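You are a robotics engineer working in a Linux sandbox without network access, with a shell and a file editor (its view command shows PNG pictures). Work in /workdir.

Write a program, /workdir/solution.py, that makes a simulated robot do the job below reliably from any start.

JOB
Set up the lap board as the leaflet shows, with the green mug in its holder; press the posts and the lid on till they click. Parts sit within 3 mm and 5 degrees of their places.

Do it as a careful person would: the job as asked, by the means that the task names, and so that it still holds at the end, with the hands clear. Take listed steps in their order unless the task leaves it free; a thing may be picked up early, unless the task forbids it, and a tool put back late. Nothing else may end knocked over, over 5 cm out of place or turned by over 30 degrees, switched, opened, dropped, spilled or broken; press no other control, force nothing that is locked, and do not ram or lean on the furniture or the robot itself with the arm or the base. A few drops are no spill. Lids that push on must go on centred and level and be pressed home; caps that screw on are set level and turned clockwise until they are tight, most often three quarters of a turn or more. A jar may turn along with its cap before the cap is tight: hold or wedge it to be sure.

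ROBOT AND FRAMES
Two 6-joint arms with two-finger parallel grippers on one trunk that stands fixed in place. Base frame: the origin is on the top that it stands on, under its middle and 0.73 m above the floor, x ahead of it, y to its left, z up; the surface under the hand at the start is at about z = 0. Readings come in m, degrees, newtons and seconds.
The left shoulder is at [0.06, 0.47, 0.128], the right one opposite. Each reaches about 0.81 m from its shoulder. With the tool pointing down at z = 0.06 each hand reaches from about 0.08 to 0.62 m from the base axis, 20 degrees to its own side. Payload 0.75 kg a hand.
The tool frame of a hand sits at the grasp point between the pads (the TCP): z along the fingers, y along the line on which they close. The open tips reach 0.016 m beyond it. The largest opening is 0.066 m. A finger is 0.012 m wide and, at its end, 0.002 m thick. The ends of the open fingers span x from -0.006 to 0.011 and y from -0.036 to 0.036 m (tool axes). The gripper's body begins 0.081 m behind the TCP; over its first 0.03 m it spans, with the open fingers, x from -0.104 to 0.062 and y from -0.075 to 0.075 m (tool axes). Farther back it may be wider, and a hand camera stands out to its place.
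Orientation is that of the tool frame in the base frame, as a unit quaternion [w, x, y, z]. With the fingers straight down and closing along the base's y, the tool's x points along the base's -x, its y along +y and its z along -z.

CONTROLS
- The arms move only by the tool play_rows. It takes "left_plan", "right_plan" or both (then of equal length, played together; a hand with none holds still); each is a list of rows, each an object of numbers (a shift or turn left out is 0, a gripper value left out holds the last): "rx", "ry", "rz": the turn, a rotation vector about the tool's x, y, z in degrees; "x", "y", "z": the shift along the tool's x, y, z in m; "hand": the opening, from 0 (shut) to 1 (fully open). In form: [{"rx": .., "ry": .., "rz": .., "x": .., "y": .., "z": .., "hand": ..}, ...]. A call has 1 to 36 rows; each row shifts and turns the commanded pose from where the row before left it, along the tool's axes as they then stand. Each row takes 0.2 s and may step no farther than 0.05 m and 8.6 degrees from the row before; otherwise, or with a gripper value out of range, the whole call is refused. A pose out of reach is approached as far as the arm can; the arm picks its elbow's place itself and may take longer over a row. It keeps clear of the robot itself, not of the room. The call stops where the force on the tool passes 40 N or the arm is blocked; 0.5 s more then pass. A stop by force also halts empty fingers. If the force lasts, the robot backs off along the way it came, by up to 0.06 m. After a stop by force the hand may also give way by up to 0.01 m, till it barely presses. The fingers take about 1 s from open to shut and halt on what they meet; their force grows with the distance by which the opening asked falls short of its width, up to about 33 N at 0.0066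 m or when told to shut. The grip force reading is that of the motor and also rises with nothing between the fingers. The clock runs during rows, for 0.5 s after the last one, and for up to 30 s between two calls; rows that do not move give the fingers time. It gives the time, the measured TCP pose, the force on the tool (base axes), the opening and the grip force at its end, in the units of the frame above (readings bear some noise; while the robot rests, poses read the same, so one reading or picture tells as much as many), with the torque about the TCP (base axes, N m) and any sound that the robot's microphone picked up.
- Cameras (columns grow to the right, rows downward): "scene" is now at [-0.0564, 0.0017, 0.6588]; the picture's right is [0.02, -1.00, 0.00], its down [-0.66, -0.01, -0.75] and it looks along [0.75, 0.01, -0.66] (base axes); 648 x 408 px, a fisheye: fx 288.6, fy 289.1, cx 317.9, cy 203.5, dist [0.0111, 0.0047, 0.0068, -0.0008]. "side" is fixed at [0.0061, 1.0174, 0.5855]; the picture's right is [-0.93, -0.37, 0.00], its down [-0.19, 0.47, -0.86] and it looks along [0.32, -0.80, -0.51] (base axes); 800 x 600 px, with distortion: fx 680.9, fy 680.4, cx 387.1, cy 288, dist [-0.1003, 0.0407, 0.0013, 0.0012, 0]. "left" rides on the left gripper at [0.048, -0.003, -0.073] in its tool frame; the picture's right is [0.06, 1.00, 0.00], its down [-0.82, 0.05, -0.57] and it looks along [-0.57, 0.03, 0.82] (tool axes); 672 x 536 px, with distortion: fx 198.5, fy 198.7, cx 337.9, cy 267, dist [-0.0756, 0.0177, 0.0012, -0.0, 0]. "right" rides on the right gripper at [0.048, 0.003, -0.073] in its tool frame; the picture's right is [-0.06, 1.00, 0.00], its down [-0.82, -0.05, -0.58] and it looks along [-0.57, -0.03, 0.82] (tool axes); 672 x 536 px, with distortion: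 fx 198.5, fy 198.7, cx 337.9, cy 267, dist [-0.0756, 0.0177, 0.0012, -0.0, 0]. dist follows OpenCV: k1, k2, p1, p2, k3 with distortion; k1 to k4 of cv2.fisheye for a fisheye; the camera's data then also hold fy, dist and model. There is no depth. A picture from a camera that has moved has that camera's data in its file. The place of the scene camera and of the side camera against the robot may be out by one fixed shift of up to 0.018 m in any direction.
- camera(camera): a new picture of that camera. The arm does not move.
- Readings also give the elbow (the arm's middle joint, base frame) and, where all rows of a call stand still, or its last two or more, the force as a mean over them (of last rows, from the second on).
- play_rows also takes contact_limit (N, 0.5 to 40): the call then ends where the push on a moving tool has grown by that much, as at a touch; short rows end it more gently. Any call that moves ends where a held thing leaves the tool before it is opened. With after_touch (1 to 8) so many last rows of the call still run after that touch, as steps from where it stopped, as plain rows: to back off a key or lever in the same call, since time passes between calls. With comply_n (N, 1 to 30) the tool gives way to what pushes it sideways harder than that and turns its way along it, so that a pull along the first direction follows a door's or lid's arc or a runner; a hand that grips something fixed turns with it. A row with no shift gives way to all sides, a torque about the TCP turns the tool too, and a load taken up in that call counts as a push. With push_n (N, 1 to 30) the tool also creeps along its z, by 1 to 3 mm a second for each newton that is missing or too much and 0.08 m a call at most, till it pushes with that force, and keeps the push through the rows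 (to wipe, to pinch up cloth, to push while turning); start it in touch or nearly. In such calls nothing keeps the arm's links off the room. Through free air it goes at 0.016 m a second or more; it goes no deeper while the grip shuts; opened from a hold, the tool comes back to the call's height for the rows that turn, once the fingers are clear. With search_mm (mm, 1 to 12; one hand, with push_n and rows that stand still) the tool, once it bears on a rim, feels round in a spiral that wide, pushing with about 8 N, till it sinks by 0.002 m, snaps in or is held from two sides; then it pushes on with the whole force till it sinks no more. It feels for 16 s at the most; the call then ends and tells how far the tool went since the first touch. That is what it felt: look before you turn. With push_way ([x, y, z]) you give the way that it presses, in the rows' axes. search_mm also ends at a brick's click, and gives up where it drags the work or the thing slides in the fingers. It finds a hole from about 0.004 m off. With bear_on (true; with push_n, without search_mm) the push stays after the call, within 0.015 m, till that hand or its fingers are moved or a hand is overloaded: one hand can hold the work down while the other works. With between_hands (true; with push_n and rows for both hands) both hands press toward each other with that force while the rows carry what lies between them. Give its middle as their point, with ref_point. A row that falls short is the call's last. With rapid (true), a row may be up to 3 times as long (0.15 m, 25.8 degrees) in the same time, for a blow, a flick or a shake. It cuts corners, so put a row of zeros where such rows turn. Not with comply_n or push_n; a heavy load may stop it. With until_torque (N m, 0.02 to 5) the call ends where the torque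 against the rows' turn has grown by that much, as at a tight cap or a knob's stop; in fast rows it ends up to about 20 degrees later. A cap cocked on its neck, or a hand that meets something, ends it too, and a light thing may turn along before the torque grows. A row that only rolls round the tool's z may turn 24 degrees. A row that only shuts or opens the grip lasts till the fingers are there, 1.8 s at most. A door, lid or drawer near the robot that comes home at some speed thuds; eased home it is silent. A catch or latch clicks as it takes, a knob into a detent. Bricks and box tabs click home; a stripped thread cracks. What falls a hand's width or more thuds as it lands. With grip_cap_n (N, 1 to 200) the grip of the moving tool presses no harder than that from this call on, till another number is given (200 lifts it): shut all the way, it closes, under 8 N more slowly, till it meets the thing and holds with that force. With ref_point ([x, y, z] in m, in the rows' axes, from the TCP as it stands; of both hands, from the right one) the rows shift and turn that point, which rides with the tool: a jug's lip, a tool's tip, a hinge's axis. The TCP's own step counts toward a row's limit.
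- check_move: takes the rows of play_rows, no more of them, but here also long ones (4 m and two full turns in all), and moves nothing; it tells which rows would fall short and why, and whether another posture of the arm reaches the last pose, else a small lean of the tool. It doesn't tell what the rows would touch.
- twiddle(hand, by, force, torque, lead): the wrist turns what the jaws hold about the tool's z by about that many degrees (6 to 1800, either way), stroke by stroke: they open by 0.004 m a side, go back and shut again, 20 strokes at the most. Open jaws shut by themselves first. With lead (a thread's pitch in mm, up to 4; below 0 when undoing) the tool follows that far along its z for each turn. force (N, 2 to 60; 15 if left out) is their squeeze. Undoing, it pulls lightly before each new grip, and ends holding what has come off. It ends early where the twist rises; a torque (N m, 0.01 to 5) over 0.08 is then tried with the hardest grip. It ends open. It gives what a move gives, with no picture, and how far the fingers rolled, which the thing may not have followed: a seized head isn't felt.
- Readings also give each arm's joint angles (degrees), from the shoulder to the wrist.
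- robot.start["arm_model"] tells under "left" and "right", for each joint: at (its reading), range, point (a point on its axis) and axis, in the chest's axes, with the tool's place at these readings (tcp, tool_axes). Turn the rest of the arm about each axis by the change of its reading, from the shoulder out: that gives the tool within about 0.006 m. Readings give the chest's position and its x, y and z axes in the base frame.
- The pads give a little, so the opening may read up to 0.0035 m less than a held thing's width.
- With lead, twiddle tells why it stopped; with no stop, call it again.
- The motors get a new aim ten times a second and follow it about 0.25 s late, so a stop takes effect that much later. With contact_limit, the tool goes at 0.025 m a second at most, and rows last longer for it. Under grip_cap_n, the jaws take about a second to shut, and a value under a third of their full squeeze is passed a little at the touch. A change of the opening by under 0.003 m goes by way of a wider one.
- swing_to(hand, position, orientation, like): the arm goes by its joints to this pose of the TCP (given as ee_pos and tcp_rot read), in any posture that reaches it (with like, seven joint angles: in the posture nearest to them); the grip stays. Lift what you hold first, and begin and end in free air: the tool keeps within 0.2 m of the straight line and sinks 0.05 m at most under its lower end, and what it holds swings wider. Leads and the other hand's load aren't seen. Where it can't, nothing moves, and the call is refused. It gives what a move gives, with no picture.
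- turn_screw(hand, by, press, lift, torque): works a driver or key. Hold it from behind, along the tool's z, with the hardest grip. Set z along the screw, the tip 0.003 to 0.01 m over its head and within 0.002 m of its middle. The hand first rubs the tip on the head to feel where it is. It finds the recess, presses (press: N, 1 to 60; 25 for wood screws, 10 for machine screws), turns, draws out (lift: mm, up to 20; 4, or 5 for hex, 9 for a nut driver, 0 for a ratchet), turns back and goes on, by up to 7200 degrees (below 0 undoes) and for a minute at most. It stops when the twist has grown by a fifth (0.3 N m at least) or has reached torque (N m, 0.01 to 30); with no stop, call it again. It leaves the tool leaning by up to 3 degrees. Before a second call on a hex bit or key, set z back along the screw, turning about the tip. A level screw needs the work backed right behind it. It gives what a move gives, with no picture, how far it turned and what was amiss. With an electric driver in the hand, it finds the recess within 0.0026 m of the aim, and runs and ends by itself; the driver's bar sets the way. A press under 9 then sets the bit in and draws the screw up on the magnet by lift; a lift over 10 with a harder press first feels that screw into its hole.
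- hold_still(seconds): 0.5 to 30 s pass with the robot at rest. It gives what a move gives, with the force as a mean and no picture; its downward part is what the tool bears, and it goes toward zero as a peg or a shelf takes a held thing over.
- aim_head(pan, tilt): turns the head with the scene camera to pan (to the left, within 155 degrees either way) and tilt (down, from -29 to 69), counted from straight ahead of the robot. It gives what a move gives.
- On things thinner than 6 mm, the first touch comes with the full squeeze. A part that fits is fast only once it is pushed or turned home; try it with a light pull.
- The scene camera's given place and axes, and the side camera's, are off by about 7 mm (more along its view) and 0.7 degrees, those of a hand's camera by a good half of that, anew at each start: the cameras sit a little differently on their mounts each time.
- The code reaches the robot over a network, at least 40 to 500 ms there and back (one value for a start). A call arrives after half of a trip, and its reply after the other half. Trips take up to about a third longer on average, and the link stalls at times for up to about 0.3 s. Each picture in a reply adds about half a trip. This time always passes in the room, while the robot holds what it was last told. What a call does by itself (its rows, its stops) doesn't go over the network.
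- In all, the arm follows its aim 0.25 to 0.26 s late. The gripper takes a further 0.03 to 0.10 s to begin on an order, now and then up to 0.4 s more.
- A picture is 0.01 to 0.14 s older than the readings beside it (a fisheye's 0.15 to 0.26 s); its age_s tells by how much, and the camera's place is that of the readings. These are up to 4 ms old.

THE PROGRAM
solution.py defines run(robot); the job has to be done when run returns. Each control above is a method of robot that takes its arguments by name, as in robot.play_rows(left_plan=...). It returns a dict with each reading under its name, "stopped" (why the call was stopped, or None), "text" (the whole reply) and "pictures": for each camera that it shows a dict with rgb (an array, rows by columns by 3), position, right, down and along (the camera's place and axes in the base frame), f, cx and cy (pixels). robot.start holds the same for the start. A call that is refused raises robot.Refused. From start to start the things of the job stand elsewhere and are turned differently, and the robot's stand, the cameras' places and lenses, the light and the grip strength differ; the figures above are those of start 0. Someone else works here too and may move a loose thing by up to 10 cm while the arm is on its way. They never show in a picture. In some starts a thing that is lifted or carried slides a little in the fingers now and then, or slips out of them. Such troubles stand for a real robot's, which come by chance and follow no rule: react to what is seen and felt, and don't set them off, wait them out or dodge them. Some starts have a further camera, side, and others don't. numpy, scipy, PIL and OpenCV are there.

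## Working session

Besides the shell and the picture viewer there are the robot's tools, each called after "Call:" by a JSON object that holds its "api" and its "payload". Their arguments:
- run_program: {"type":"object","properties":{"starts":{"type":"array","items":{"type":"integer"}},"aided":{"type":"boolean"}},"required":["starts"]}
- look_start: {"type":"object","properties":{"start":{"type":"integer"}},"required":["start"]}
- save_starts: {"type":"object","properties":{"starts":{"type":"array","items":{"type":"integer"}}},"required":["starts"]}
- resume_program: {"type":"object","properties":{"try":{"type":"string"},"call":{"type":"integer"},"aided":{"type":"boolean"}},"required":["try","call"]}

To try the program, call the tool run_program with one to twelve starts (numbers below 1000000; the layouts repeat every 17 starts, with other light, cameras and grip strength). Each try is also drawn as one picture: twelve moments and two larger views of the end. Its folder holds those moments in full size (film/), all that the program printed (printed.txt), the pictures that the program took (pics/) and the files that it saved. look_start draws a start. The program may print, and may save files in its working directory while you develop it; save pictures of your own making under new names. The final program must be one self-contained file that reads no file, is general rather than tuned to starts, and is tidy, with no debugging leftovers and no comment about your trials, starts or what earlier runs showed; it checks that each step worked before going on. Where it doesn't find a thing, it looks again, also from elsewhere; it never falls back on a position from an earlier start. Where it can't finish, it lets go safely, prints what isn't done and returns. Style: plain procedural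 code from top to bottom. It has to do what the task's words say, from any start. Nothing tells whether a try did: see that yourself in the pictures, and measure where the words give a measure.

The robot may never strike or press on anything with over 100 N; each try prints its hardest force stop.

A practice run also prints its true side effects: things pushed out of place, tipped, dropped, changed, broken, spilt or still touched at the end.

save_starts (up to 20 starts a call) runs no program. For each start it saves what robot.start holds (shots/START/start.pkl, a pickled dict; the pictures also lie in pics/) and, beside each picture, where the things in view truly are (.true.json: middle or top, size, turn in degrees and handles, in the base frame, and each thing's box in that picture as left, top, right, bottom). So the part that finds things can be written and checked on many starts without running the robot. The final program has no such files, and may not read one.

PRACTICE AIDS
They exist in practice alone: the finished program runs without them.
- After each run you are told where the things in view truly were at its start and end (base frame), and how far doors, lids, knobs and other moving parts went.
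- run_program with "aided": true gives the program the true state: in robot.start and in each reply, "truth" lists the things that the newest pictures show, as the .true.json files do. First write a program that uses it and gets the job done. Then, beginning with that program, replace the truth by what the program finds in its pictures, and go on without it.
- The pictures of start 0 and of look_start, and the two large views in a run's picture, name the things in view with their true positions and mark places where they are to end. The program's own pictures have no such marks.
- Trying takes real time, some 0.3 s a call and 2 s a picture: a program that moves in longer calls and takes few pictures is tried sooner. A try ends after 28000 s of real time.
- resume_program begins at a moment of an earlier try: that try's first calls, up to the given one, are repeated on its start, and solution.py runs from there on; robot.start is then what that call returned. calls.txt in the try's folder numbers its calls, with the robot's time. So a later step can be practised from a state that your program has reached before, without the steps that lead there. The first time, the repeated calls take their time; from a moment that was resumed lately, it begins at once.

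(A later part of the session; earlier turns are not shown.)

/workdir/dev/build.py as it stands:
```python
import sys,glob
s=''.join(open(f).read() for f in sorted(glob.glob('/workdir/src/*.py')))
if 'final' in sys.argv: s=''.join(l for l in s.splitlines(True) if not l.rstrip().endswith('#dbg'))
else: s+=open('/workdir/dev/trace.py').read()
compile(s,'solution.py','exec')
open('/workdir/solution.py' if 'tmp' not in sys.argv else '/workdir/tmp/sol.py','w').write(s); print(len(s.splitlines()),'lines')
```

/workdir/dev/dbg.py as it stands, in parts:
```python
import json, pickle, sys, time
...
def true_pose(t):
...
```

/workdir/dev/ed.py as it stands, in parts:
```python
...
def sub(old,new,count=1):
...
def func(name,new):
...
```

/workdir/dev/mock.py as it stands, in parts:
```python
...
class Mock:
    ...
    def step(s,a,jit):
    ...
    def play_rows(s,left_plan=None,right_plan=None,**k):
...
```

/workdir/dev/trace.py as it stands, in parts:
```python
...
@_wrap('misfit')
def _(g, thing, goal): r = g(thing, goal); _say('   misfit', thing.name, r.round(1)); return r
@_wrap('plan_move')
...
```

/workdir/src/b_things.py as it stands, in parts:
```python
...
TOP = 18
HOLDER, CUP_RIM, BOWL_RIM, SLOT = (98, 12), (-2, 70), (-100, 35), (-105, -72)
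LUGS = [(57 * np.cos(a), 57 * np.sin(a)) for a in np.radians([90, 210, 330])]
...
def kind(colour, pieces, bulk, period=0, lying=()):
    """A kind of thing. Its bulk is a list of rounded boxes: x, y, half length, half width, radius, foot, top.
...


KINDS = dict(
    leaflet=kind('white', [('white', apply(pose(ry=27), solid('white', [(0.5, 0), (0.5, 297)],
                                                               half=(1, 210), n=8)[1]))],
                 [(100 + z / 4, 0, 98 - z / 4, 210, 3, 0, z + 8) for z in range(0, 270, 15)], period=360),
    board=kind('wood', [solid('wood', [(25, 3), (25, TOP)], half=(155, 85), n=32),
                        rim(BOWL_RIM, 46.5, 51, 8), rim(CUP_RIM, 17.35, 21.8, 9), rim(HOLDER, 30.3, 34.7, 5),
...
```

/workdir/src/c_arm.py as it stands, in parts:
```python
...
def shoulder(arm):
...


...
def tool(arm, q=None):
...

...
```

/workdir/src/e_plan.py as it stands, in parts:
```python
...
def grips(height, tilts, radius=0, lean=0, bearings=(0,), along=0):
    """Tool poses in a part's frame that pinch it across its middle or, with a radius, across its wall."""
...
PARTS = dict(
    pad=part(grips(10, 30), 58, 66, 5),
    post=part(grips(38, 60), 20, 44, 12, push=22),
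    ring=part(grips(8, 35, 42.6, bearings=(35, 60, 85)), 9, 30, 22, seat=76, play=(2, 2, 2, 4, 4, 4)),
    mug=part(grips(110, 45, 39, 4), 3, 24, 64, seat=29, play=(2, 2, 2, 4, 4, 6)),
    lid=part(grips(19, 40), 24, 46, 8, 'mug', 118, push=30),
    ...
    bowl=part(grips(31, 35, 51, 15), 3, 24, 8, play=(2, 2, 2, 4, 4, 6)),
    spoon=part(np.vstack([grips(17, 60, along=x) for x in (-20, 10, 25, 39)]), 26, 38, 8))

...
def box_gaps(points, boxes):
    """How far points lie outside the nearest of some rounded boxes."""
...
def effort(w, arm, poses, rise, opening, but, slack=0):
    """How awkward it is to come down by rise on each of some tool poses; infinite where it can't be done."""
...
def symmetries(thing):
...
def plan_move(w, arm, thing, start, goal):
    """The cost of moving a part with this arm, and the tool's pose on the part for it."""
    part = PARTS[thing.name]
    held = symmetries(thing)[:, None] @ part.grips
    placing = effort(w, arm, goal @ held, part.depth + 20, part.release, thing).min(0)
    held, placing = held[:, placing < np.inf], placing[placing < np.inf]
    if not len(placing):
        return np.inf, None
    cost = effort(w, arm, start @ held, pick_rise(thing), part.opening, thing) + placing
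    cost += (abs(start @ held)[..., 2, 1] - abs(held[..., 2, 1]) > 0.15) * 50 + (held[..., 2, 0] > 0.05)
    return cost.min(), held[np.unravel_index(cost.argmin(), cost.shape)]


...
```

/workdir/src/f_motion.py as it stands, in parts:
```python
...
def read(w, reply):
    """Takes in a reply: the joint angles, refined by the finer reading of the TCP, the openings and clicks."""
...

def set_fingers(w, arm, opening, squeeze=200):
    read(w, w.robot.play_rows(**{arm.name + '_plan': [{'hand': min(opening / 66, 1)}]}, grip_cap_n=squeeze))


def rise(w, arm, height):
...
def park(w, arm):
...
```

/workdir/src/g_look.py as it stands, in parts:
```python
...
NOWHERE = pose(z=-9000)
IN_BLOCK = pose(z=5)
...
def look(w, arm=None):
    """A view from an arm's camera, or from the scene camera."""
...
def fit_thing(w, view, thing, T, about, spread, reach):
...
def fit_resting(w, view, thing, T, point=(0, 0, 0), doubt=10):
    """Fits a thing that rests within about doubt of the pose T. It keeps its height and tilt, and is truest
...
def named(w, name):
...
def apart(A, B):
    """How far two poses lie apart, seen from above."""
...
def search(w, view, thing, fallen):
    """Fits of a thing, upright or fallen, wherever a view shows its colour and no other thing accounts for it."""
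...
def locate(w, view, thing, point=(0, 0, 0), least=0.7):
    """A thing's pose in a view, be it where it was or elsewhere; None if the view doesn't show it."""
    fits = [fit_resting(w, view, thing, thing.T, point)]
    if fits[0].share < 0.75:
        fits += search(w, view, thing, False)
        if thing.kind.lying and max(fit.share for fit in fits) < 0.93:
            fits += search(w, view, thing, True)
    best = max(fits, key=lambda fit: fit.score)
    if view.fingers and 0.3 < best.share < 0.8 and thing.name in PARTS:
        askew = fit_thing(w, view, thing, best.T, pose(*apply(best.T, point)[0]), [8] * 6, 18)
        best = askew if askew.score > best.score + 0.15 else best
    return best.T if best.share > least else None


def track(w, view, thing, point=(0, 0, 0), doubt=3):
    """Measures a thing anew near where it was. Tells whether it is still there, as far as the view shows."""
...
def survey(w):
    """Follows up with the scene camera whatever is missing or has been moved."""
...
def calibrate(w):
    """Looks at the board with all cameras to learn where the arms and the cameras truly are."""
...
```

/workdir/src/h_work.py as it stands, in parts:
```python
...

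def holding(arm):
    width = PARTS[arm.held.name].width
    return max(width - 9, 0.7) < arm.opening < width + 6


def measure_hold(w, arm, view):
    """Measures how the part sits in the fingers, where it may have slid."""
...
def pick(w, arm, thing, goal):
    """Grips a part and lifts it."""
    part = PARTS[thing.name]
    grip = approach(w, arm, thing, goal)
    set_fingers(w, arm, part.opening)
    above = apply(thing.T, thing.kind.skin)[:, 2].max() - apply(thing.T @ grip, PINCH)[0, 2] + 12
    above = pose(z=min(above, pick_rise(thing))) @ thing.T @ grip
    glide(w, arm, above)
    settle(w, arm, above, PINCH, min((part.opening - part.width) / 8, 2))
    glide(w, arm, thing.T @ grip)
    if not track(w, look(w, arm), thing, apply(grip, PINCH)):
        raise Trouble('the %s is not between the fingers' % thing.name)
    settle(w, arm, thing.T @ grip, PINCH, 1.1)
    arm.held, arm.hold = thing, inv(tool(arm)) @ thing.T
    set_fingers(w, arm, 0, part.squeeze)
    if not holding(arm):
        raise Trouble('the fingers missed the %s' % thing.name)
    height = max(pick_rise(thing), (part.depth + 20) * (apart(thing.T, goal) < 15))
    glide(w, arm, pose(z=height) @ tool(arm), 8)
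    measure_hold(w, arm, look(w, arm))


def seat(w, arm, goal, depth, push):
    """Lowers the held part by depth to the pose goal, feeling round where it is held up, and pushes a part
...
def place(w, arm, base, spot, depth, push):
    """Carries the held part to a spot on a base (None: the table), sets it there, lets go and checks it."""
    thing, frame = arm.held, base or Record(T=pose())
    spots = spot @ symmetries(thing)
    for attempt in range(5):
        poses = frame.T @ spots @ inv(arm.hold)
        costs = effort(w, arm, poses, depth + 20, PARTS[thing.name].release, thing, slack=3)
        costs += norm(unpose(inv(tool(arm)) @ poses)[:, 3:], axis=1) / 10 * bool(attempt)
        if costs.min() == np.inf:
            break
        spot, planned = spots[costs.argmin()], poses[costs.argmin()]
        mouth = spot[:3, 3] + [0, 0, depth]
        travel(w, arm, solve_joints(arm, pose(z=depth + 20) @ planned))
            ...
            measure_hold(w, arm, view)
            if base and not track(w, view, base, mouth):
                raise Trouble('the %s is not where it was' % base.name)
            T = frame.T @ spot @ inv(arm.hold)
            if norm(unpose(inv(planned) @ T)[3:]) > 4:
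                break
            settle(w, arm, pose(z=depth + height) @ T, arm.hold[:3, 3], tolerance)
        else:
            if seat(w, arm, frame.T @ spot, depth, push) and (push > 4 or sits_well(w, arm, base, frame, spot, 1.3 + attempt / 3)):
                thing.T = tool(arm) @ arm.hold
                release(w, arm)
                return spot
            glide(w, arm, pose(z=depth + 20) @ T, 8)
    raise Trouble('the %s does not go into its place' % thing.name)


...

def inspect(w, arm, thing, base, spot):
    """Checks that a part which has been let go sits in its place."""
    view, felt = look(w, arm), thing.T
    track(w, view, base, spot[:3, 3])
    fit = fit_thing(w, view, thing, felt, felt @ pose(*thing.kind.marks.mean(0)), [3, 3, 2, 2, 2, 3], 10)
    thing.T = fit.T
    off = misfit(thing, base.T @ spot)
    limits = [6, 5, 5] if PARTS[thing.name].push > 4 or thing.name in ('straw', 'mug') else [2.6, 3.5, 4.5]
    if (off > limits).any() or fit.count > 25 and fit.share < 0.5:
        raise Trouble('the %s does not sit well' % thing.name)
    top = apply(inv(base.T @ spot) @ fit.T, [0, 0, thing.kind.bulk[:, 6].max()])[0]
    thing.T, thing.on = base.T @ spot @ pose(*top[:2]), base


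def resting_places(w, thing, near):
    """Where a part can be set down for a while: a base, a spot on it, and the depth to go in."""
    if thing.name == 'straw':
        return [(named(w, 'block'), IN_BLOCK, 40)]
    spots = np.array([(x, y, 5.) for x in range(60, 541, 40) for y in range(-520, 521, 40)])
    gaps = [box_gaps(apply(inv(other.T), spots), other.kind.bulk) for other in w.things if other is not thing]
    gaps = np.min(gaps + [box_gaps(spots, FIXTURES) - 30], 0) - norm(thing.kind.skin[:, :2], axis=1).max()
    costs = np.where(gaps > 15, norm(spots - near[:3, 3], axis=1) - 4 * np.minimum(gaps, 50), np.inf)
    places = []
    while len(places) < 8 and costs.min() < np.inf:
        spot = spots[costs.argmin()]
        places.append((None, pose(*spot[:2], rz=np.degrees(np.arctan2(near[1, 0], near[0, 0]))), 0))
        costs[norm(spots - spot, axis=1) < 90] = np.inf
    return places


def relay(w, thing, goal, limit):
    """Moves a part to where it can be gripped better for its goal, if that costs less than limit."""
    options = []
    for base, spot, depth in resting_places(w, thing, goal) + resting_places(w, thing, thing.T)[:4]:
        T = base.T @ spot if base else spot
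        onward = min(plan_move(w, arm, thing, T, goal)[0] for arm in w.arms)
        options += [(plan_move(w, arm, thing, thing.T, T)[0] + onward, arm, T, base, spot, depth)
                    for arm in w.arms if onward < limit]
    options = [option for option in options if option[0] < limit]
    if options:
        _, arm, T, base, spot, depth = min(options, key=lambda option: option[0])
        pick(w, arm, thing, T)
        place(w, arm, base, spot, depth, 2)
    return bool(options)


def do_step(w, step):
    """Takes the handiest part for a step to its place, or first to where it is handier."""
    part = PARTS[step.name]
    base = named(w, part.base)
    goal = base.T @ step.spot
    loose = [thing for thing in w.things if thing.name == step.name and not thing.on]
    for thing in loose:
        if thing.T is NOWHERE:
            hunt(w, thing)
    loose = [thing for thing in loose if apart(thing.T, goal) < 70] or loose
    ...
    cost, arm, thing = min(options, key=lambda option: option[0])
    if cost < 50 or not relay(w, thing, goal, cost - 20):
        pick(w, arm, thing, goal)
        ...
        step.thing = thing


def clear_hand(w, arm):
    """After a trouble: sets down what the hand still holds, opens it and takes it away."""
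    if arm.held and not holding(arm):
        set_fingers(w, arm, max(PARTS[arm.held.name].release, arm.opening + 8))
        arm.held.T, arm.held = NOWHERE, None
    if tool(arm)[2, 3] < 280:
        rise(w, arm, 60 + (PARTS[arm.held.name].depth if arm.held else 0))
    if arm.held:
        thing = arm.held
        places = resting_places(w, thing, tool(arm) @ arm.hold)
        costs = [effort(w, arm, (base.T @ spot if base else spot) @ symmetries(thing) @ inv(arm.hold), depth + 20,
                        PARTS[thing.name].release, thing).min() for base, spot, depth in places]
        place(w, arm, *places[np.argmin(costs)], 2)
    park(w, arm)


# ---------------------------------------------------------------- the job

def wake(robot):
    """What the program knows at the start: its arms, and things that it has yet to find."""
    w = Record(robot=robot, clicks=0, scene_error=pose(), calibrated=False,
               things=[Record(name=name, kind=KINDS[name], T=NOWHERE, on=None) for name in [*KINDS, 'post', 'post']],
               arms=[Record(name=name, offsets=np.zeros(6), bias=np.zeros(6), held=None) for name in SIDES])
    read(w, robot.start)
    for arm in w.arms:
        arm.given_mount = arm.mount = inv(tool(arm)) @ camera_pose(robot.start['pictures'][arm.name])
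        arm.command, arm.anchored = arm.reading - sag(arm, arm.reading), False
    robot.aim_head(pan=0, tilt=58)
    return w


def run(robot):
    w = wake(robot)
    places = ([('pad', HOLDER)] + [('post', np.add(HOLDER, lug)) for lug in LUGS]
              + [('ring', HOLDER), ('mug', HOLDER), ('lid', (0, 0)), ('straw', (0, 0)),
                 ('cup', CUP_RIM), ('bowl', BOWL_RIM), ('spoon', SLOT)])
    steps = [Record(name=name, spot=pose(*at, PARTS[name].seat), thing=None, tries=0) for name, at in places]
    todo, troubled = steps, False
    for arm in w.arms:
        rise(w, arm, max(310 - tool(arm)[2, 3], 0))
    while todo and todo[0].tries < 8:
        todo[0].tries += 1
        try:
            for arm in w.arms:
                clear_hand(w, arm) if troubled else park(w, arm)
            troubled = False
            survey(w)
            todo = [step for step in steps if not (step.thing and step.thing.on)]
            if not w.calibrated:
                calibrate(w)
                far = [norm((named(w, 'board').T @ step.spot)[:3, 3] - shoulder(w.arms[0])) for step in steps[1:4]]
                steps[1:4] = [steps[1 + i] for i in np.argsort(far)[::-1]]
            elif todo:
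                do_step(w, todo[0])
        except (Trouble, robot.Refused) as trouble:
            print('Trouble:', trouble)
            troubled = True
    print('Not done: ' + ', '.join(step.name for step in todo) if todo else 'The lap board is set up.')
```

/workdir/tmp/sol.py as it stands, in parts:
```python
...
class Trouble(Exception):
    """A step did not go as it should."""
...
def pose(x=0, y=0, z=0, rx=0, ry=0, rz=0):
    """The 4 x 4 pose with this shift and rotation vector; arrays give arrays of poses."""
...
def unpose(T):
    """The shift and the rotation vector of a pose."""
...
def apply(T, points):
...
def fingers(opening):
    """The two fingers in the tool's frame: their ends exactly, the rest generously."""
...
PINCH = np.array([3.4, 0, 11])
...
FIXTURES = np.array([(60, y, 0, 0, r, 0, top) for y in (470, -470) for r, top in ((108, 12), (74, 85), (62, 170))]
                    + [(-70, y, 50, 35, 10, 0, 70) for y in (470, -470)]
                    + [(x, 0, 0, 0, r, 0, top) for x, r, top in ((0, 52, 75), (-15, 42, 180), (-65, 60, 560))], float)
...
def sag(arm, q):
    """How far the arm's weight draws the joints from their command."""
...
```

View /workdir/tmp/a.png

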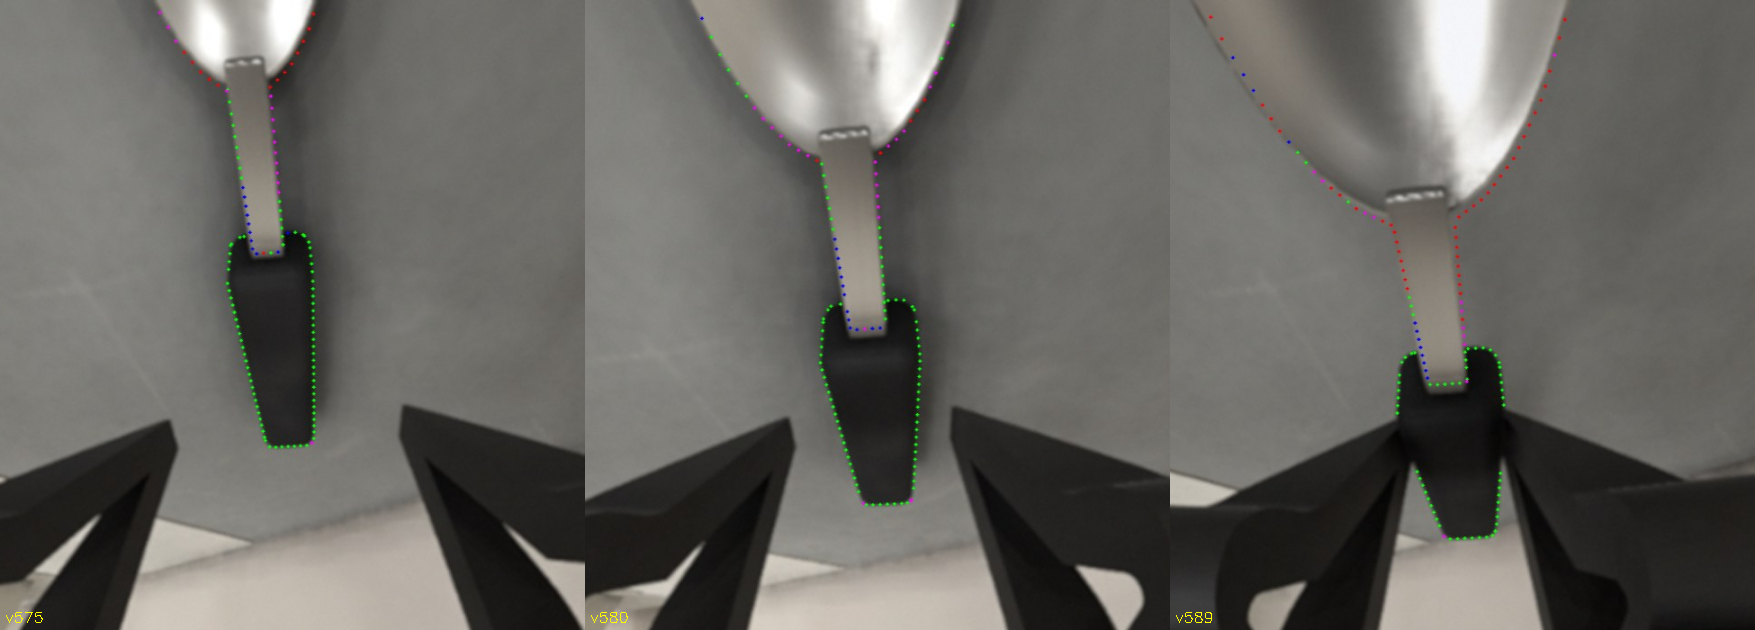

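```bash
cd /workdir && export OMP_NUM_THREADS=1 OPENBLAS_NUM_THREADS=1 && cat > tmp/e2.py <<'EOF'
import sys; sys.path.insert(0,'dev')
from ed import *
sub("spoon=part(np.vstack([grips(17, 60, along=x) for x in (-20, 10, 25, 39)]), 26, 38, 8))",
    "spoon=part(np.vstack([grips(17, 60, along=x) for x in (-20, 10, 25, 39)] + [grips(12, 60, along=64)]), 26, 38, 8))")
sub("""    cost += (abs(start @ held)[..., 2, 1] - abs(held[..., 2, 1]) > 0.15) * 50 + (held[..., 2, 0] > 0.05)
""","""    aslant = abs(start @ held)[..., 2, 1] - abs(held[..., 2, 1]) > 0.15
    lever = norm(apply(held, PINCH)[..., 0, :2], axis=-1)
    cost += 50 * aslant + (lever / 35) ** 4 + (held[..., 2, 0] > 0.05)
""")
func('part','''
def part(grips, width, opening, depth, base='board', seat=TOP, push=3, play=(3, 1.5, 3, 1, 6, 1)):
    """How a part is handled: its grips and their width, the opening to come with, how deep it goes in, what
    it is set on and how high, how hard it is pushed home (N), and how far it may shift and turn in the fingers."""
    release = max(width + 10, 21)
    return Record(**locals())
''')
func('set_fingers','''
def set_fingers(w, arm, opening):
    read(w, w.robot.play_rows(**{arm.name + '_plan': [{'hand': min(opening / 66, 1)}]}))
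''')
sub("set_fingers(w, arm, 0, part.squeeze)","set_fingers(w, arm, 0)")
func('holding','''
def holding(arm):
    return 0.7 < arm.opening < PARTS[arm.held.name].width + 6
''')
func('resting_places','''
def resting_places(w, thing):
    """Where a part can be set down for a while: a base, a spot on it, the depth to go in, and the pose there."""
    if thing.name == 'straw':
        return [(named(w, 'block'), IN_BLOCK, 40, named(w, 'block').T @ IN_BLOCK)]
    x, y, yaw = np.reshape(np.meshgrid(range(60, 541, 60), range(-510, 511, 60), range(0, thing.kind.period or 1, 45)),
                           (3, -1))
    spots = pose(x, y, rz=yaw)
    points = apply(spots, thing.kind.skin * [1, 1, 0] + [0, 0, 5])
    gaps = [box_gaps(apply(inv(other.T), points), other.kind.bulk) for other in w.things if other is not thing]
    gaps = np.min(gaps + [box_gaps(points, FIXTURES) - 20, points[..., 0] + 30], (0, 2))
    return [(None, spot, 0, spot) for spot in spots[gaps > 25]]
''')
func('relay','''
def relay(w, thing, goal, limit):
    """Moves a part to where it can be gripped better for its goal, if that costs less than limit."""
    best = None
    for *place_there, T in resting_places(w, thing):
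        onward = min(plan_move(w, arm, thing, T, goal)[0] for arm in w.arms)
        for arm in w.arms if onward < limit else []:
            cost = plan_move(w, arm, thing, thing.T, T)[0] + onward
            if cost < limit:
                limit, best = cost, (arm, T, place_there)
    if best:
        arm, T, place_there = best
        pick(w, arm, thing, T)
        place(w, arm, *place_there, 2)
    return bool(best)
''')
func('clear_hand','''
def clear_hand(w, arm):
    """After a trouble: sets down what the hand still holds, opens it and takes it away."""
    if arm.held and not holding(arm):
        set_fingers(w, arm, max(PARTS[arm.held.name].release, arm.opening + 8))
        arm.held.T, arm.held = NOWHERE, None
    if tool(arm)[2, 3] < 280:
        rise(w, arm, 60 + (PARTS[arm.held.name].depth if arm.held else 0))
    if arm.held:
        thing, places = arm.held, resting_places(w, arm.held)
        costs = [effort(w, arm, T @ symmetries(thing) @ inv(arm.hold), depth + 20, PARTS[thing.name].opening, thing).min()
                 + apart(T, tool(arm)) / 150 for _, _, depth, T in places]
        if min(costs, default=np.inf) == np.inf:
            raise Trouble('there is no place to set the %s down' % thing.name)
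        place(w, arm, *places[np.argmin(costs)][:3], 2)
    park(w, arm)


def let_go(w, arm):
    """As the last resort: lowers what the hand holds until it touches, opens the hand and lifts it."""
    if arm.held:
        down = dict(zip('xyz', (-0.012 * tool(arm)[2, :3]).tolist()))
        read(w, w.robot.play_rows(**{arm.name + '_plan': [down] * 36}, contact_limit=10))
        set_fingers(w, arm, arm.opening + 12)
        arm.held.T, arm.held = NOWHERE, None
        arm.command, arm.anchored = arm.reading - sag(arm, arm.reading), False
    rise(w, arm, 80)
''')
EOF
python tmp/e2.py; python tmp/t14.py | awk '{print $1, $(NF-1), $NF}'; cat dev/mock.py; cat dev/lg.py
```

```text
0 spoon:XXXXX 5s
1 spoon:r+30(30) 4s
2 spoon:r-30(59) 5s
3 spoon:r+30(9) 4s
4 spoon:r+10(6) 5s
5 spoon:r+25(8) 4s
6 spoon:r+15(7) 4s
7 spoon:r+0(11) 3s
8 spoon:r+20(11) 4s
9 spoon:r+25(7) 3s
10 spoon:r+15(7) 5s
11 spoon:r+20(7) 4s
12 spoon:r+10(6) 3s
13 spoon:r+10(5) 3s
14 spoon:r+0(8) 3s
15 spoon:r+10(6) 3s
16 spoon:r+35(11) 4s
"""A crude stand-in robot for catching errors in the logic: python dev/mock.py START [events]"""
import sys,os,pickle,json,subprocess
subprocess.run([sys.executable,'/workdir/dev/build.py','tmp'])
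exec(compile(open('/workdir/tmp/sol.py').read(),'/workdir/tmp/sol.py','exec'))
exec(open('/workdir/dev/dbg.py').read())
class Mock:
    class Refused(Exception): pass
    def __init__(s,st,events=()):
        s.rng=np.random.default_rng(st); s0=pickle.load(open(f'/workdir/shots/{st%17}/start.pkl','rb')); s.s0=s0; s.t=0; s.events=[e.split(':') for e in events]
        TR={}
        for cam in s0['pictures']:
            for t in json.load(open(f'/workdir/shots/{st%17}/pics/000_{cam}.true.json'))['things']:
                if t['name'] in KIND: TR[tuple(t['centre'])]=true_pose(t)
        s.things=[Record(name=k,kind=KINDS[k],T=T,clicked=False,on=None) for k,T in TR.values()]
        s.arms={}
        for h in SIDES:
            a=Record(name=h,offsets=s.rng.normal(0,[1.5,.5,.5,4,1,4]),bias=s.rng.normal(0,.1,6),held=None,opening=66.)
            a.reading=np.delete(s0[h+'_joint angles'],2)*[-SIDES[h],1,1,-SIDES[h],1,-SIDES[h]]; a.cmd=tool(a,a.reading-sag(a,a.reading))
            a.given=inv(tool(a,a.reading))@camera_pose(s0['pictures'][h]); a.mount=pose(*s.rng.normal(0,[2,2,2,.2,.2,.2]))@a.given; s.arms[h]=a
        s.scene=camera_pose(pickle.load(open('/workdir/shots/4/start.pkl','rb'))['pictures']['scene']); s.err=pose(*s.rng.normal(0,[7,7,7,.5,.5,.5]))
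        s.start=dict(s.reply(),pictures=s0['pictures']); s.gap=99
    def reply(s,text='',stopped=None):
        r=dict(text=text,stopped=stopped,t=s.t)
        for h,a in s.arms.items():
            r[h+'_joint angles']=np.insert(a.reading*[-SIDES[h],1,1,-SIDES[h],1,-SIDES[h]],2,0).round(1).tolist(); r[h+'_ee_pos']=(tool(a,a.reading)[:3,3]/1000).round(4).tolist()
            r[h+'_opening']=a.opening/1000; r[h+'_ft_force']=[0,0,0]; r[h+'_grip_force']=0
        return r
    def aim_head(s,**k): return s.reply()
    def hold_still(s,seconds): s.t+=seconds; return s.reply()
    def swing_to(s,hand,position,orientation,like=None):
        a=s.arms[hand]; a.cmd=pose(*np.multiply(position,1000),*Rotation.from_quat(np.roll(orientation,-1)).as_rotvec(degrees=True)); s.step(a,0); return s.reply()
    def seats(s,t):
        B=named(s,'board').T; p=PARTS[t.name]; base=named(s,p.base).T
        return [base@pose(*at,p.seat) for at in dict(post=np.add(HOLDER,LUGS),lid=[(0,0)],straw=[(0,0)],cup=[CUP_RIM],bowl=[BOWL_RIM],spoon=[SLOT]).get(t.name,[HOLDER])]
    def floor(s,t):
        for S in s.seats(t):
            if norm(S[:2,3]-t.T[:2,3])<(9 if t.name in('straw','mug') else 3.5): return S[2,3],S
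        return (TOP if box_gaps(apply(inv(named(s,'board').T),t.T[:3,3]*[1,1,0]+[0,0,1]),KINDS['board'].bulk)[0]<0 else 0),None
    def step(s,a,jit):
        c=solve_joints(a,a.cmd); c=c+sag(a,c)+jit; a.reading=np.clip(a.reading,c-STICTION,c+STICTION); s.t+=.2; text=''
        if a.held:
            t=a.held; t.T=tool(a)@a.hold; z,S=(a.z,a.S) if getattr(a,'touch',0) else s.floor(t); a.z,a.S=z,S; F=0
            a.touch=apply(t.T,t.kind.shape.corners)[:,2].min()<z
            if a.touch:
                for _ in range(4):
                    if S is not None and t.name in('post','lid'):
                        J=jacobian(a,joints(a),a.hold[:3,3])[:3]; D=np.degrees(J.T)/STIFFNESS[:,None]; f=np.linalg.solve(J@D,S[:3,3]-t.T[:3,3]); F+=f[2]; a.reading=a.reading+D@f; t.T=tool(a)@a.hold; continue
                    J=jacobian(a,joints(a),a.hold[:3,3])[2]; d=np.degrees(J)/STIFFNESS; f=(z-apply(t.T,t.kind.shape.corners)[:,2].min())/(J@d); F+=f; a.reading=a.reading+d*f; t.T=tool(a)@a.hold
            if F>11 and S is not None and not t.clicked and t.name in('post','lid'): t.clicked=True; text='heard: snap'
        near=min(s.things,key=lambda t:box_gaps(apply(inv(t.T)@tool(a),PINCH),t.kind.bulk)[0]+99*(t.name not in PARTS))
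        g=clearance(s,a,joints(a),a.opening,a.held or near)
        if g<0: _say('COLLISION %.1f'%g,near.name)
        return text
    def event(s,what,name):
        for e in s.events:
            if e[:2]==[what,name]: s.events.remove(e); _say('EVENT',e); return [float(x) for x in e[2:]] or [0]
    def play_rows(s,left_plan=None,right_plan=None,**k):
        a=s.arms['left' if left_plan else 'right']; rows=left_plan or right_plan; text=''; jit=s.rng.normal(0,.15,6)*('hand' not in rows[0])
        if len(rows)>36: raise s.Refused('rows')
        if not a.held and len(rows)>8:
            E=a.cmd
            for r in rows: E=E@pose(*[r.get(k,0)*1000 for k in 'xyz'],*[r.get('r'+k,0) for k in 'xyz'])
            t=min([t for t in s.things if t.name in PARTS],key=lambda t:norm(t.T[:2,3]-E[:2,3]))
            if norm(t.T[:2,3]-E[:2,3])<60 and E[2,3]<apply(t.T,t.kind.skin)[:,2].max()+90 and s.event('move',t.name):
                t=named(s,'block') if t.name=='straw' else t
                for _ in range(200):
                    D=pose(*unit(s.rng.normal(size=2))*s.rng.uniform(40,100))
                    if min(box_gaps(apply(inv(o.T)@D@t.T,t.kind.skin),o.kind.bulk).min() for o in s.things if o is not t and (o.name,t.name)!=('straw','block'))>25 and box_gaps(apply(D@t.T,t.kind.skin),FIXTURES).min()>25: break
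                t.T=D@t.T
                if t.name=='block': named(s,'straw').T=D@named(s,'straw').T
        for i,r in enumerate(rows):
            v=np.array([r.get(k,0)*1000 for k in 'xyz']+[r.get('r'+k,0) for k in 'xyz'])
            if norm(v[:3])>50 or norm(v[3:])>8.6: raise s.Refused('step %s'%v)
            a.cmd=a.cmd@pose(*v); text+=s.step(a,jit)
            if a.held and len(rows)>8 and i==2:
                e=s.event('drop',a.held.name)
                if e:
                    t=a.held; a.held=None; a.opening=0; R=pose(rz=s.rng.uniform(0,360))@pose(ry=e[0]); R=pose(z=-apply(R,t.kind.shape.corners)[:,2].min())@R
                    for k in range(300):
                        T=pose(*t.T[:2,3]+s.rng.normal(0,10+k/3,2))@R
                        if min(box_gaps(apply(inv(o.T)@T,t.kind.skin),o.kind.bulk).min() for o in s.things if o is not t)>12 and box_gaps(apply(T,t.kind.skin),FIXTURES).min()>25: break
                    t.T=T; return s.reply('thud','a held thing left the tool')
            if 'hand' in r:
                want=r['hand']*66
                if a.held and want>a.opening:
                    t=a.held; a.held=None; a.touch=0; z,S=s.floor(t)
                    if t.T[2,2]>.9: t.T=pose(*(t.T if S is None else S)[:2,3],z,rz=np.degrees(np.arctan2(t.T[1,0],t.T[0,0])))
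                elif not a.held and want<a.opening:
                    for t in s.things:
                        if t.name in PARTS and want<PARTS[t.name].width<a.opening and norm(apply(t.T@symmetries(t)[:,None]@PARTS[t.name].grips,PINCH)-apply(tool(a),PINCH),axis=-1).min()<7:
                            a.held=t; a.hold=inv(tool(a))@t.T; a.touch=0
                a.opening=PARTS[a.held.name].width-1 if a.held else want
        s.t+=.7; return s.reply(text)
    def camera(s,camera):
        a=s.arms.get(camera); given=tool(a,a.reading)@a.given if a else s.scene; T=tool(a)@a.mount if a else given@s.err
        lens=s.s0['pictures'][camera]; view=Record(lens=lens); H,W=lens['rgb'].shape[:2]; im=np.full((H*2,W*2,3),130,np.uint8); polys=[]
        bodies=[(t.kind.shape,t.T,t.name) for t in s.things]+[(fingers(b.opening),tool(b),'f') for b in s.arms.values()]
        for shape,P,name in bodies:
            _,quads,normals,planes=facing(shape,inv(T)@P)
            for q,n,c,pc in zip(quads[planes<0],unit(normals[planes<0]),shape.colours[planes<0],shape.piece[planes<0]):
                if name=='f' and c==COLOUR.unseen: continue
                k=1 if name in('board','leaflet') else int(norm(q[0]-q[3])/6)+1
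                for j in range(k):
                    u=np.array([q[0]+(q[3]-q[0])*j/k,q[1]+(q[2]-q[1])*j/k,q[1]+(q[2]-q[1])*(j+1)/k,q[0]+(q[3]-q[0])*(j+1)/k])
                    d=norm(u.mean(0))+(name=='board')*(3000+3000*(pc==0))+(name=='leaflet')*9000
                    if name in('board','leaflet'): u=np.linspace(u,np.roll(u,-1,0),30,axis=1).reshape(-1,3)
                    if unit(u)[:,2].max()<.3: continue
                    u=u[unit(u)[:,2]>.02]
                    polys.append((d,u,PALETTE[c]*(.8+.2*(T[:3,:3]@n)[2])))
        for d,u,c in sorted(polys,key=lambda p:-p[0]):
            cv2.fillPoly(im,[np.round((project(view,u)*2+.5)*16).astype(np.int32)],c.tolist(),cv2.LINE_8,4)
        im=cv2.GaussianBlur(cv2.resize(im,(W,H),interpolation=cv2.INTER_AREA),(0,0),.7)
        back={v:k for k,v in KIND.items()}
        truth=[dict(name=back[t.name],centre=(apply(t.T,(t.kind.shape.corners.min(0)+t.kind.shape.corners.max(0))/2)[0]/1000).tolist(),yaw=np.degrees(np.arctan2(t.T[1,0],t.T[0,0])),tilt=0,foot_top_z=0) for t in s.things]
        return dict(text='',stopped=None,truth=truth,pictures={camera:dict(lens,rgb=im,position=given[:3,3]/1000,right=given[:3,0],down=given[:3,1],along=given[:3,2])})
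if __name__=='__main__':
    st=int(sys.argv[1]); _D.dir=f'/workdir/tmp/mock{st}'; os.makedirs(_D.dir,exist_ok=True); os.system(f'rm -f {_D.dir}/*')
    m=Mock(st,sys.argv[2:]); run(m)
    print(st,'sim %.0f s'%m.t,'calls',len(_D.calls),'pics',len(_D.views),'NOT PLACED:',[t.name for t in m.things if t.name in PARTS and m.floor(t)[1] is None],'collisions',open(_D.dir+'/log.txt').read().count('COLLISION'))
"""lg.py RUN FROM TO [regex to drop]: compact log"""
import sys,re
run=sys.argv[1]; a,b=map(int,sys.argv[2:4]); drop=sys.argv[4] if len(sys.argv)>4 else 'zzz'
scene=False
for l in open((run if '/' in run else f'runs/{run}')+'/log.txt'):
    m=re.match(r'\[(\d+) (\d+)\]',l)
    if not m or not a<=int(m[1])<=b: continue
    if 'LOOK' in l: scene='scene' in l; continue
    if re.search(drop,l) or (scene and ' fit ' in l and 'S' not in sys.argv): continue
    l=re.sub(r'\s+',' ',l[m.end():]); l=re.sub(r'\[ ','[',l); l=re.sub(r'(\d)\.(?=[ \]])',r'\1',l); l=re.sub(r' \]',']',l); l=re.sub(r'(?<![\d.])-0(?![\d.])','0',l); l=re.sub(r' z \[.*','',l); l=l.replace(' yaw 0.0','')
    l=re.sub(r'(move . \d+) at \[.*?\]',r'\1',l) if 'A' not in sys.argv else l
    print(m[1]+l.rstrip()[:230])
```

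```bash
cd /workdir && export OMP_NUM_THREADS=1 OPENBLAS_NUM_THREADS=1 && cat > tmp/e3.py <<'EOF'
import sys; sys.path.insert(0,'dev')
from ed import *
sub('''# ---------------------------------------------------------------- the job
''','''def recover(w):
    """Gets both hands empty and clear, by the gentlest means that works."""
    for arm in w.arms:
        for remedy in (clear_hand, clear_hand, let_go):
            try:
                remedy(w, arm)
                break
            except (Trouble, w.robot.Refused) as trouble:
                print('Trouble:', trouble)


# ---------------------------------------------------------------- the job
''')
func('run','''
def run(robot):
    w = wake(robot)
    places = ([('pad', HOLDER)] + [('post', np.add(HOLDER, lug)) for lug in LUGS]
              + [('ring', HOLDER), ('mug', HOLDER), ('lid', (0, 0)), ('straw', (0, 0)),
                 ('cup', CUP_RIM), ('bowl', BOWL_RIM), ('spoon', SLOT)])
    todo = steps = [Record(name=name, spot=pose(*at, PARTS[name].seat), thing=None, tries=0) for name, at in places]
    while todo and todo[0].tries < 8:
        todo[0].tries += 1
        try:
            for arm in w.arms:
                if not w.calibrated:
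                    rise(w, arm, max(310 - tool(arm)[2, 3], 0))
                park(w, arm)
            survey(w)
            todo = [step for step in steps if not (step.thing and step.thing.on)]
            if not w.calibrated:
                calibrate(w)
                far = [norm((named(w, 'board').T @ step.spot)[:3, 3] - shoulder(w.arms[0])) for step in steps[1:4]]
                steps[1:4] = [steps[1 + i] for i in np.argsort(far)[::-1]]
            elif todo:
                do_step(w, todo[0])
        except (Trouble, robot.Refused) as trouble:
            print('Trouble:', trouble)
            recover(w)
    print('Not done: ' + ', '.join(step.name for step in todo) if todo else 'The lap board is set up.')
''')
sub("if cost < 50 or not relay(w, thing, goal, cost - 20):","if cost < 40 or not relay(w, thing, goal, cost - 15):")
EOF
python tmp/e3.py; (timeout 560 python dev/mock.py 0 > tmp/m0.txt 2>&1 &) ; sleep 3; timeout 550 python dev/mock.py 2 > tmp/m2.txt 2>&1; sleep 20; cat tmp/m0.txt tmp/m2.txt
```

```text
1364 lines
1364 lines
Trouble: the straw does not sit well
Trouble: the straw does not go into its place
Trouble: there is no place to set the straw down
Trouble: there is no place to set the straw down
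Trouble: the straw is not where it was
Trouble: the straw is not where it was
Trouble: the straw is not where it was
Trouble: the straw is not where it was
Trouble: the straw is not where it was
Trouble: the straw is not where it was
Trouble: the straw is not where it was
Not done: straw, cup, bowl, spoon
2 sim 594 s calls 452 pics 95 NOT PLACED: ['straw', 'bowl', 'cup', 'spoon'] collisions 158
```

```bash
cd /workdir && cat tmp/m0.txt; grep -n "PICK right straw" tmp/mock2/log.txt | head -3; python dev/lg.py tmp/mock2 270 345 'move|plan' | cut -c1-190 | head -70
```

```text
1364 lines
Trouble: the straw does not sit well
The lap board is set up.
0 sim 751 s calls 723 pics 144 NOT PLACED: [] collisions 0
677:[332 372] PICK right straw
270 settle 0 miss [0.9 0.3 -0.3] [0.2 -0.1 -0.1] bias [-0.24 0.03 0.19 -0.08 -0.06 -0.19]
271 fingers (0,) -> 2.0 0
274 PLACE right board
278 settle 1 miss [-0.3 1.3 1.1] [-0.2 0.1 0.4] bias [-0.15 0.07 0.17 0.03 -0.24 -0.15]
281 settle 1 miss [-0.6 -0.2 1.2] [-0.3 0.1 0.1] bias [-0.14 0.01 0.22 0.04 -0.25 -0.12]
281 SEAT right
285 press 3 2 miss [0.7 -0.5 0.2] [-0.1 -0.3 0.1] F [0 0 0] open 2.0 clicks 3
286 press 0 1 miss [1.2 -0.1 0.2] [0 -0.2 0] F [0 0 0] open 2.0 clicks 3
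288 RELEASE right
289 fingers (21,) -> 21.0 0
290 INSPECT right mug board
292 misfit mug [0.2 0.2 0.1]
292 PARK left
292 PARK right
293 SURVEY
295 PICK right lid
295 APPROACH right lid
296 fingers (66,) -> 66.0 0
300 fingers (46,) -> 46.0 0
302 settle 1 miss [1.2 0 1.1] [0.1 -0.3 0] bias [-0.15 -0.02 0.16 -0.24 -0.23 -0.11]
306 settle 1 miss [0.3 0.6 -1.1] [0.3 -0.1 0.2] bias [-0.18 0.01 0.23 -0.19 -0.23 -0.21]
307 fingers (0,) -> 23.0 0
310 PLACE right mug
314 settle 1 miss [-1.1 0.4 0.6] [-0.4 0.2 0] bias [-0.14 0.09 0.27 -0.06 -0.16 -0.2]
318 settle 2 miss [-0.3 0.1 1.1] [0 0 0] bias [-0.12 -0.02 0.21 -0.17 -0.17 -0.19]
318 SEAT right
320 press 4 2 miss [0 0.2 0.1] [0.1 0 0] F [0 0 0] open 23.0 clicks 3
321 press 10 2 miss [-0.1 0.2 0.1] [0 0 0] F [0 0 0] open 23.0 clicks 3
322 press 14 2 miss [0 0.2 0.1] [0.1 0 0] F [0 0 0] open 23.0 clicks 3
323 TEXT play_rows None heard: snap
323 press 18 2 miss [-0.1 0.2 0.1] [0 -0.2 0.1] F [0 0 0] open 23.0 clicks 4
324 press 3 3 miss [0 0.1 0] [-0.1 0 0] F [0 0 0] open 23.0 clicks 4
325 press 0 1 miss [0 0 0] [0 0 0] F [0 0 0] open 23.0 clicks 4
325 RELEASE right
326 fingers (34,) -> 34.0 0
327 INSPECT right lid mug
329 misfit lid [0.2 0.3 0.2]
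329 PARK left
329 PARK right
330 SURVEY
332 PICK right straw
332 APPROACH right straw
333 fingers (66,) -> 66.0 0
337 fingers (34,) -> 34.0 0
338 settle 0 miss [0.4 0.2 -0.9] [-0.1 0.1 0.2] bias [-0.18 0.04 0.15 -0.18 -0.05 -0.22]
341 settle 0 miss [1 -0.1 -0.2] [-0.1 -0.1 0.1] bias [-0.18 0.1 0.1 -0.23 -0.07 -0.23]
342 fingers (0,) -> 7.0 0
345 PLACE right lid
```

```bash
cd /workdir && python dev/lg.py tmp/mock2 332 400 ' move |plan|COLL' | cut -c1-170 | head -60; grep -B6 "does not sit" tmp/mock0/log.txt | cut -c1-200
```

```text
332 PICK right straw
332 APPROACH right straw
333 fingers (66,) -> 66.0 0
336 fit block share 0.99 n 96 moved [-0.6 -0.1 0.6 0 0.1 0.1] ERR [-0.2 0 0.6] yaw -0.1 tilt 0.1/0 z 0
336 fit straw share 1.00 n 97 moved [0.8 0 0.1 0 0.2 1.5] ERR [-0.3 0 0.1] tilt 0.2/0 z 0
337 fingers (34,) -> 34.0 0
338 settle 0 miss [0.4 0.2 -0.9] [-0.1 0.1 0.2] bias [-0.18 0.04 0.15 -0.18 -0.05 -0.22]
341 fit straw share 1.00 n 179 moved [0 0 0.2 -0.2 0.3 0.3] ERR [-0.4 -0.2 0.2] tilt 0.4/0 z 0
341 settle 0 miss [1 -0.1 -0.2] [-0.1 -0.1 0.1] bias [-0.18 0.1 0.1 -0.23 -0.07 -0.23]
342 fingers (0,) -> 7.0 0
345 fit straw share 0.99 n 158 moved [0.1 -0.3 -2.6 0.1 -0.7 -0.1] ERR [-1 -0.3 1.1] tilt 0.6/0 z 0
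345 PLACE right lid
348 fit straw share 0.99 n 163 moved [0.6 0 -0.8 0 -0.2 0] ERR [-0.3 -1.7 1.3] tilt 0.2/0 z 0
348 fit lid share 0.96 n 89 moved [0.1 -0.2 0.5 0 0 0.3] ERR [0.1 -0.2 0.5] tilt 0.0/0 z 0
350 settle 2 miss [-0.7 -0.2 0.9] [-0.7 0.2 0.1] bias [-0.13 0.1 0.19 -0.15 -0.22 -0.23]
352 fit straw share 0.99 n 165 moved [0.2 0 -0.2 0 -0.1 0] ERR [-0.4 -1.7 1.5] tilt 0.7/0 z 0
352 fit lid share 0.97 n 97 moved [-0.2 0.2 0.5 0 0 -0.1] ERR [-0.1 0 0.5] tilt 0.0/0 z 0
355 settle 3 miss [0.1 -0.2 -0.4] [-0.4 0.1 0] bias [-0.17 -0.01 0.15 -0.11 -0.33 -0.24]
355 SEAT right
363 press 1 2 miss [0.5 -0.8 1.6] [0 0 -0.2] F [0 0 0] open 7.0 clicks 4
364 press 0 1 miss [1.3 -1.5 0] [-0.2 -0.3 0] F [0 0 0] open 7.0 clicks 4
366 fit straw share 0.97 n 78 moved [0 0 -1 0.1 -3.8 -0.1] ERR [0.6 2.8 2.4] tilt 3.7/0 z 0
366 fit lid share 1.00 n 82 moved [0.2 0 0.3 -0.1 0 0] ERR [0.1 0.1 0.3] tilt 0.1/0 z 0
366 RELEASE right
367 fingers (21,) -> 21.0 0
368 INSPECT right straw lid
370 fit lid share 1.00 n 93 moved [-0.2 0 0.5 -0.1 0 0.1] ERR [0 0.1 0.5] tilt 0.1/0 z 0
370 fit straw share 1.00 n 58 moved [1 1.2 0.4 0.7 0.4 0.2] ERR [0.6 2.7 2.8] tilt 3.0/0 z 0
370 misfit straw [7.8 2.9 3]
370 TROUBLE inspect the straw does not sit well
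370 CLEAR_HAND left
370 PARK left
370 CLEAR_HAND right
371 PARK right
372 PARK left
372 PARK right
372 SURVEY
374 PICK left straw
374 APPROACH left straw
375 fingers (66,) -> 66.0 0
378 fit board share 1.00 n 172 moved [0.1 -0.2 0.4 0 0.1 -0.1] ERR [0.2 -0.1 0.4] yaw -0.1 tilt 0.1/0 z 0
378 fit straw share 0.93 n 46 moved [0.2 3.4 0 -0.1 0.6 3.1] ERR [-0.3 6 2.8] tilt 2.8/0 z 0
379 fingers (34,) -> 34.0 0
381 settle 1 miss [1.4 1.3 0] [0.1 0.1 0.2] bias [0.05 0.08 0 0.01 0.11 -0.1]
384 fit straw share 0.92 n 107 moved [-0.3 1.7 -0.2 -0.4 0.9 0.5] ERR [-0.8 7.2 2.6] tilt 2.5/0 z 0
386 settle 2 miss [0.4 -1 -0.3] [0.3 0 0] bias [0.06 0.12 -0.06 0 0.02 -0.08]
387 fingers (0,) -> 7.0 0
390 fit straw share 0.99 n 140 moved [-2 0.5 1.3 0.5 -3.7 -0.2] ERR [-0.1 1.5 1.7] tilt 0.5/0 z 0
390 PLACE left lid
390 TROUBLE place the straw does not go into its place
390 CLEAR_HAND left
390 TROUBLE clear_hand there is no place to set the straw down
390 CLEAR_HAND left
390 TROUBLE clear_hand there is no place to set the straw down
390 LET_GO left
392 fingers (19.0,) -> 19.0 0
393 CLEAR_HAND right
393 PARK right
393 PARK left
396 PARK right
[394 433]     move r 9 at [199.7  42.3 263.9] miss [ 0.3  0.4 -1.7] [ 0.    0.11  0.15 -0.08 -0.19 -0.06] F [0 0 0] open 21.0
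[394 433] INSPECT right straw lid
[396 434] LOOK right v396
[396 434]   fit lid share 1.00 n 88 moved [-0.2 -0.4  0.5 -0.1  0.1 -1.1] ERR [-0.3 -0.2  0.5] yaw 0.0 tilt 0.1/0 z 0
[396 434]   fit straw share 1.00 n 65 moved [-0.5  0.1  0.4  0.4  0.1  0. ] ERR [0.6 2.  1.9] yaw 0.0 tilt 2.4/0 z 0
[396 434]    misfit straw [6.5 2.  2.4]
[396 434] TROUBLE inspect the straw does not sit well
```

```bash
cd /workdir && export OMP_NUM_THREADS=1 OPENBLAS_NUM_THREADS=1 && cat > tmp/e4.py <<'EOF'
import sys; sys.path.insert(0,'dev')
from ed import *
func('misfit','''
def misfit(thing, goal, height=0):
    """How far a part lies from the pose goal, at a height on it: sideways, up or down, and turned."""
    x, y, z, rx, ry, rz = unpose(inv(goal @ pose(z=height)) @ thing.T @ pose(z=height))
    return np.array([np.hypot(x, y), abs(z), norm([rx, ry, rz * bool(thing.kind.period)])])
''')
func('sits_well','''
def sits_well(w, arm, base, spot, tolerance):
    """Tells, before the fingers let go, whether the part is near enough to its spot."""
    view = look(w, arm)
    measure_hold(w, arm, view)
    track(w, view, base, spot[:3, 3])
    return (misfit(arm.held, base.T @ spot) < [tolerance, 4, 5]).all()
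''')
sub("""            if seat(w, arm, frame.T @ spot, depth, push) and (push > 4 or sits_well(w, arm, base, frame, spot, 1.3 + attempt / 3)):
""","""            if seat(w, arm, frame.T @ spot, depth, push) and (guided or sits_well(w, arm, base, spot, 1.3 + attempt / 3)):
""")
sub("""    spots = spot @ symmetries(thing)
""","""    spots, guided = spot @ symmetries(thing), push > 4 or depth > 20 or not base
""")
func('inspect','''
def inspect(w, arm, thing, base, spot):
    """Checks that a part which has been let go sits in its place."""
    view, part, top = look(w, arm), PARTS[thing.name], thing.kind.bulk[:, 6].max()
    track(w, view, base, spot[:3, 3])
    fit = fit_thing(w, view, thing, thing.T, thing.T @ pose(z=top), [3, 3, 2, 1.5, 1.5, 3], 10)
    thing.T, goal = fit.T, base.T @ spot
    limits = [6, 5, 5] if part.push > 4 or part.depth > 30 else [2.6, 3.5, 4.5]
    if (misfit(thing, goal, 0.8 * top) > limits).any() or fit.count > 25 and fit.share < 0.5:
        raise Trouble('the %s does not sit well' % thing.name)
    thing.T, thing.on = goal @ pose(*apply(inv(goal) @ fit.T, [0, 0, top])[0, :2]), base
''')
sub("""        fits += search(w, view, thing, False)
""","""        fits += [fit_resting(w, view, thing, thing.goal, point)] + search(w, view, thing, False)
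""")
sub("T=NOWHERE, on=None) for name in [*KINDS, 'post', 'post']],","T=NOWHERE, goal=NOWHERE, on=None)\n                       for name in [*KINDS, 'post', 'post']],")
sub("""    arm.held, arm.hold = thing, inv(tool(arm)) @ thing.T
""","""    arm.held, arm.hold, thing.goal = thing, inv(tool(arm)) @ thing.T, goal
""")
EOF
python tmp/e4.py; python dev/build.py; timeout 550 python dev/mock.py 2 > tmp/m2.txt 2>&1; cat tmp/m2.txt
```

```text
1361 lines
1361 lines
^^^^^^^^^^^^^^^
  File "/workdir/tmp/sol.py", line 1299, in <lambda>
    if g: globals()[name] = lambda *a, **k: f(g, *a, **k)
                                            ~^^^^^^^^^^^^
  File "/workdir/tmp/sol.py", line 1353, in _
    try: return g(*a, **k)
                ~^^^^^^^^^
  File "/workdir/tmp/sol.py", line 1125, in inspect
    if (misfit(thing, goal, 0.8 * top) > limits).any() or fit.count > 25 and fit.share < 0.5:
        ~~~~~~^^^^^^^^^^^^^^^^^^^^^^^^
  File "/workdir/tmp/sol.py", line 1299, in <lambda>
    if g: globals()[name] = lambda *a, **k: f(g, *a, **k)
                                            ~^^^^^^^^^^^^
TypeError: _() takes 3 positional arguments but 4 were given

2 sim 117 s calls 103 pics 25 NOT PLACED: ['ring', 'mug', 'straw', 'bowl', 'cup', 'spoon', 'post', 'post', 'post', 'lid'] collisions 0
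```

```bash
cd /workdir && export OMP_NUM_THREADS=1 OPENBLAS_NUM_THREADS=1 && sed -i 's/def _(g, thing, goal): r = g(thing, goal);/def _(g, thing, *a): r = g(thing, *a);/' dev/trace.py && cat > tmp/e5.py <<'EOF'
import sys; sys.path.insert(0,'dev')
from ed import *
sub("""    arm.held, arm.hold, thing.goal = thing, inv(tool(arm)) @ thing.T, goal
""","""    arm.held, arm.hold = thing, inv(tool(arm)) @ thing.T
    for other in w.things:
        other.goal = goal if other is thing else NOWHERE
""")
EOF
python tmp/e5.py; python dev/build.py; timeout 550 python dev/mock.py 2 > tmp/m2.txt 2>&1; cat tmp/m2.txt
```

```text
1363 lines
1363 lines
The lap board is set up.
2 sim 588 s calls 533 pics 111 NOT PLACED: [] collisions 0
```

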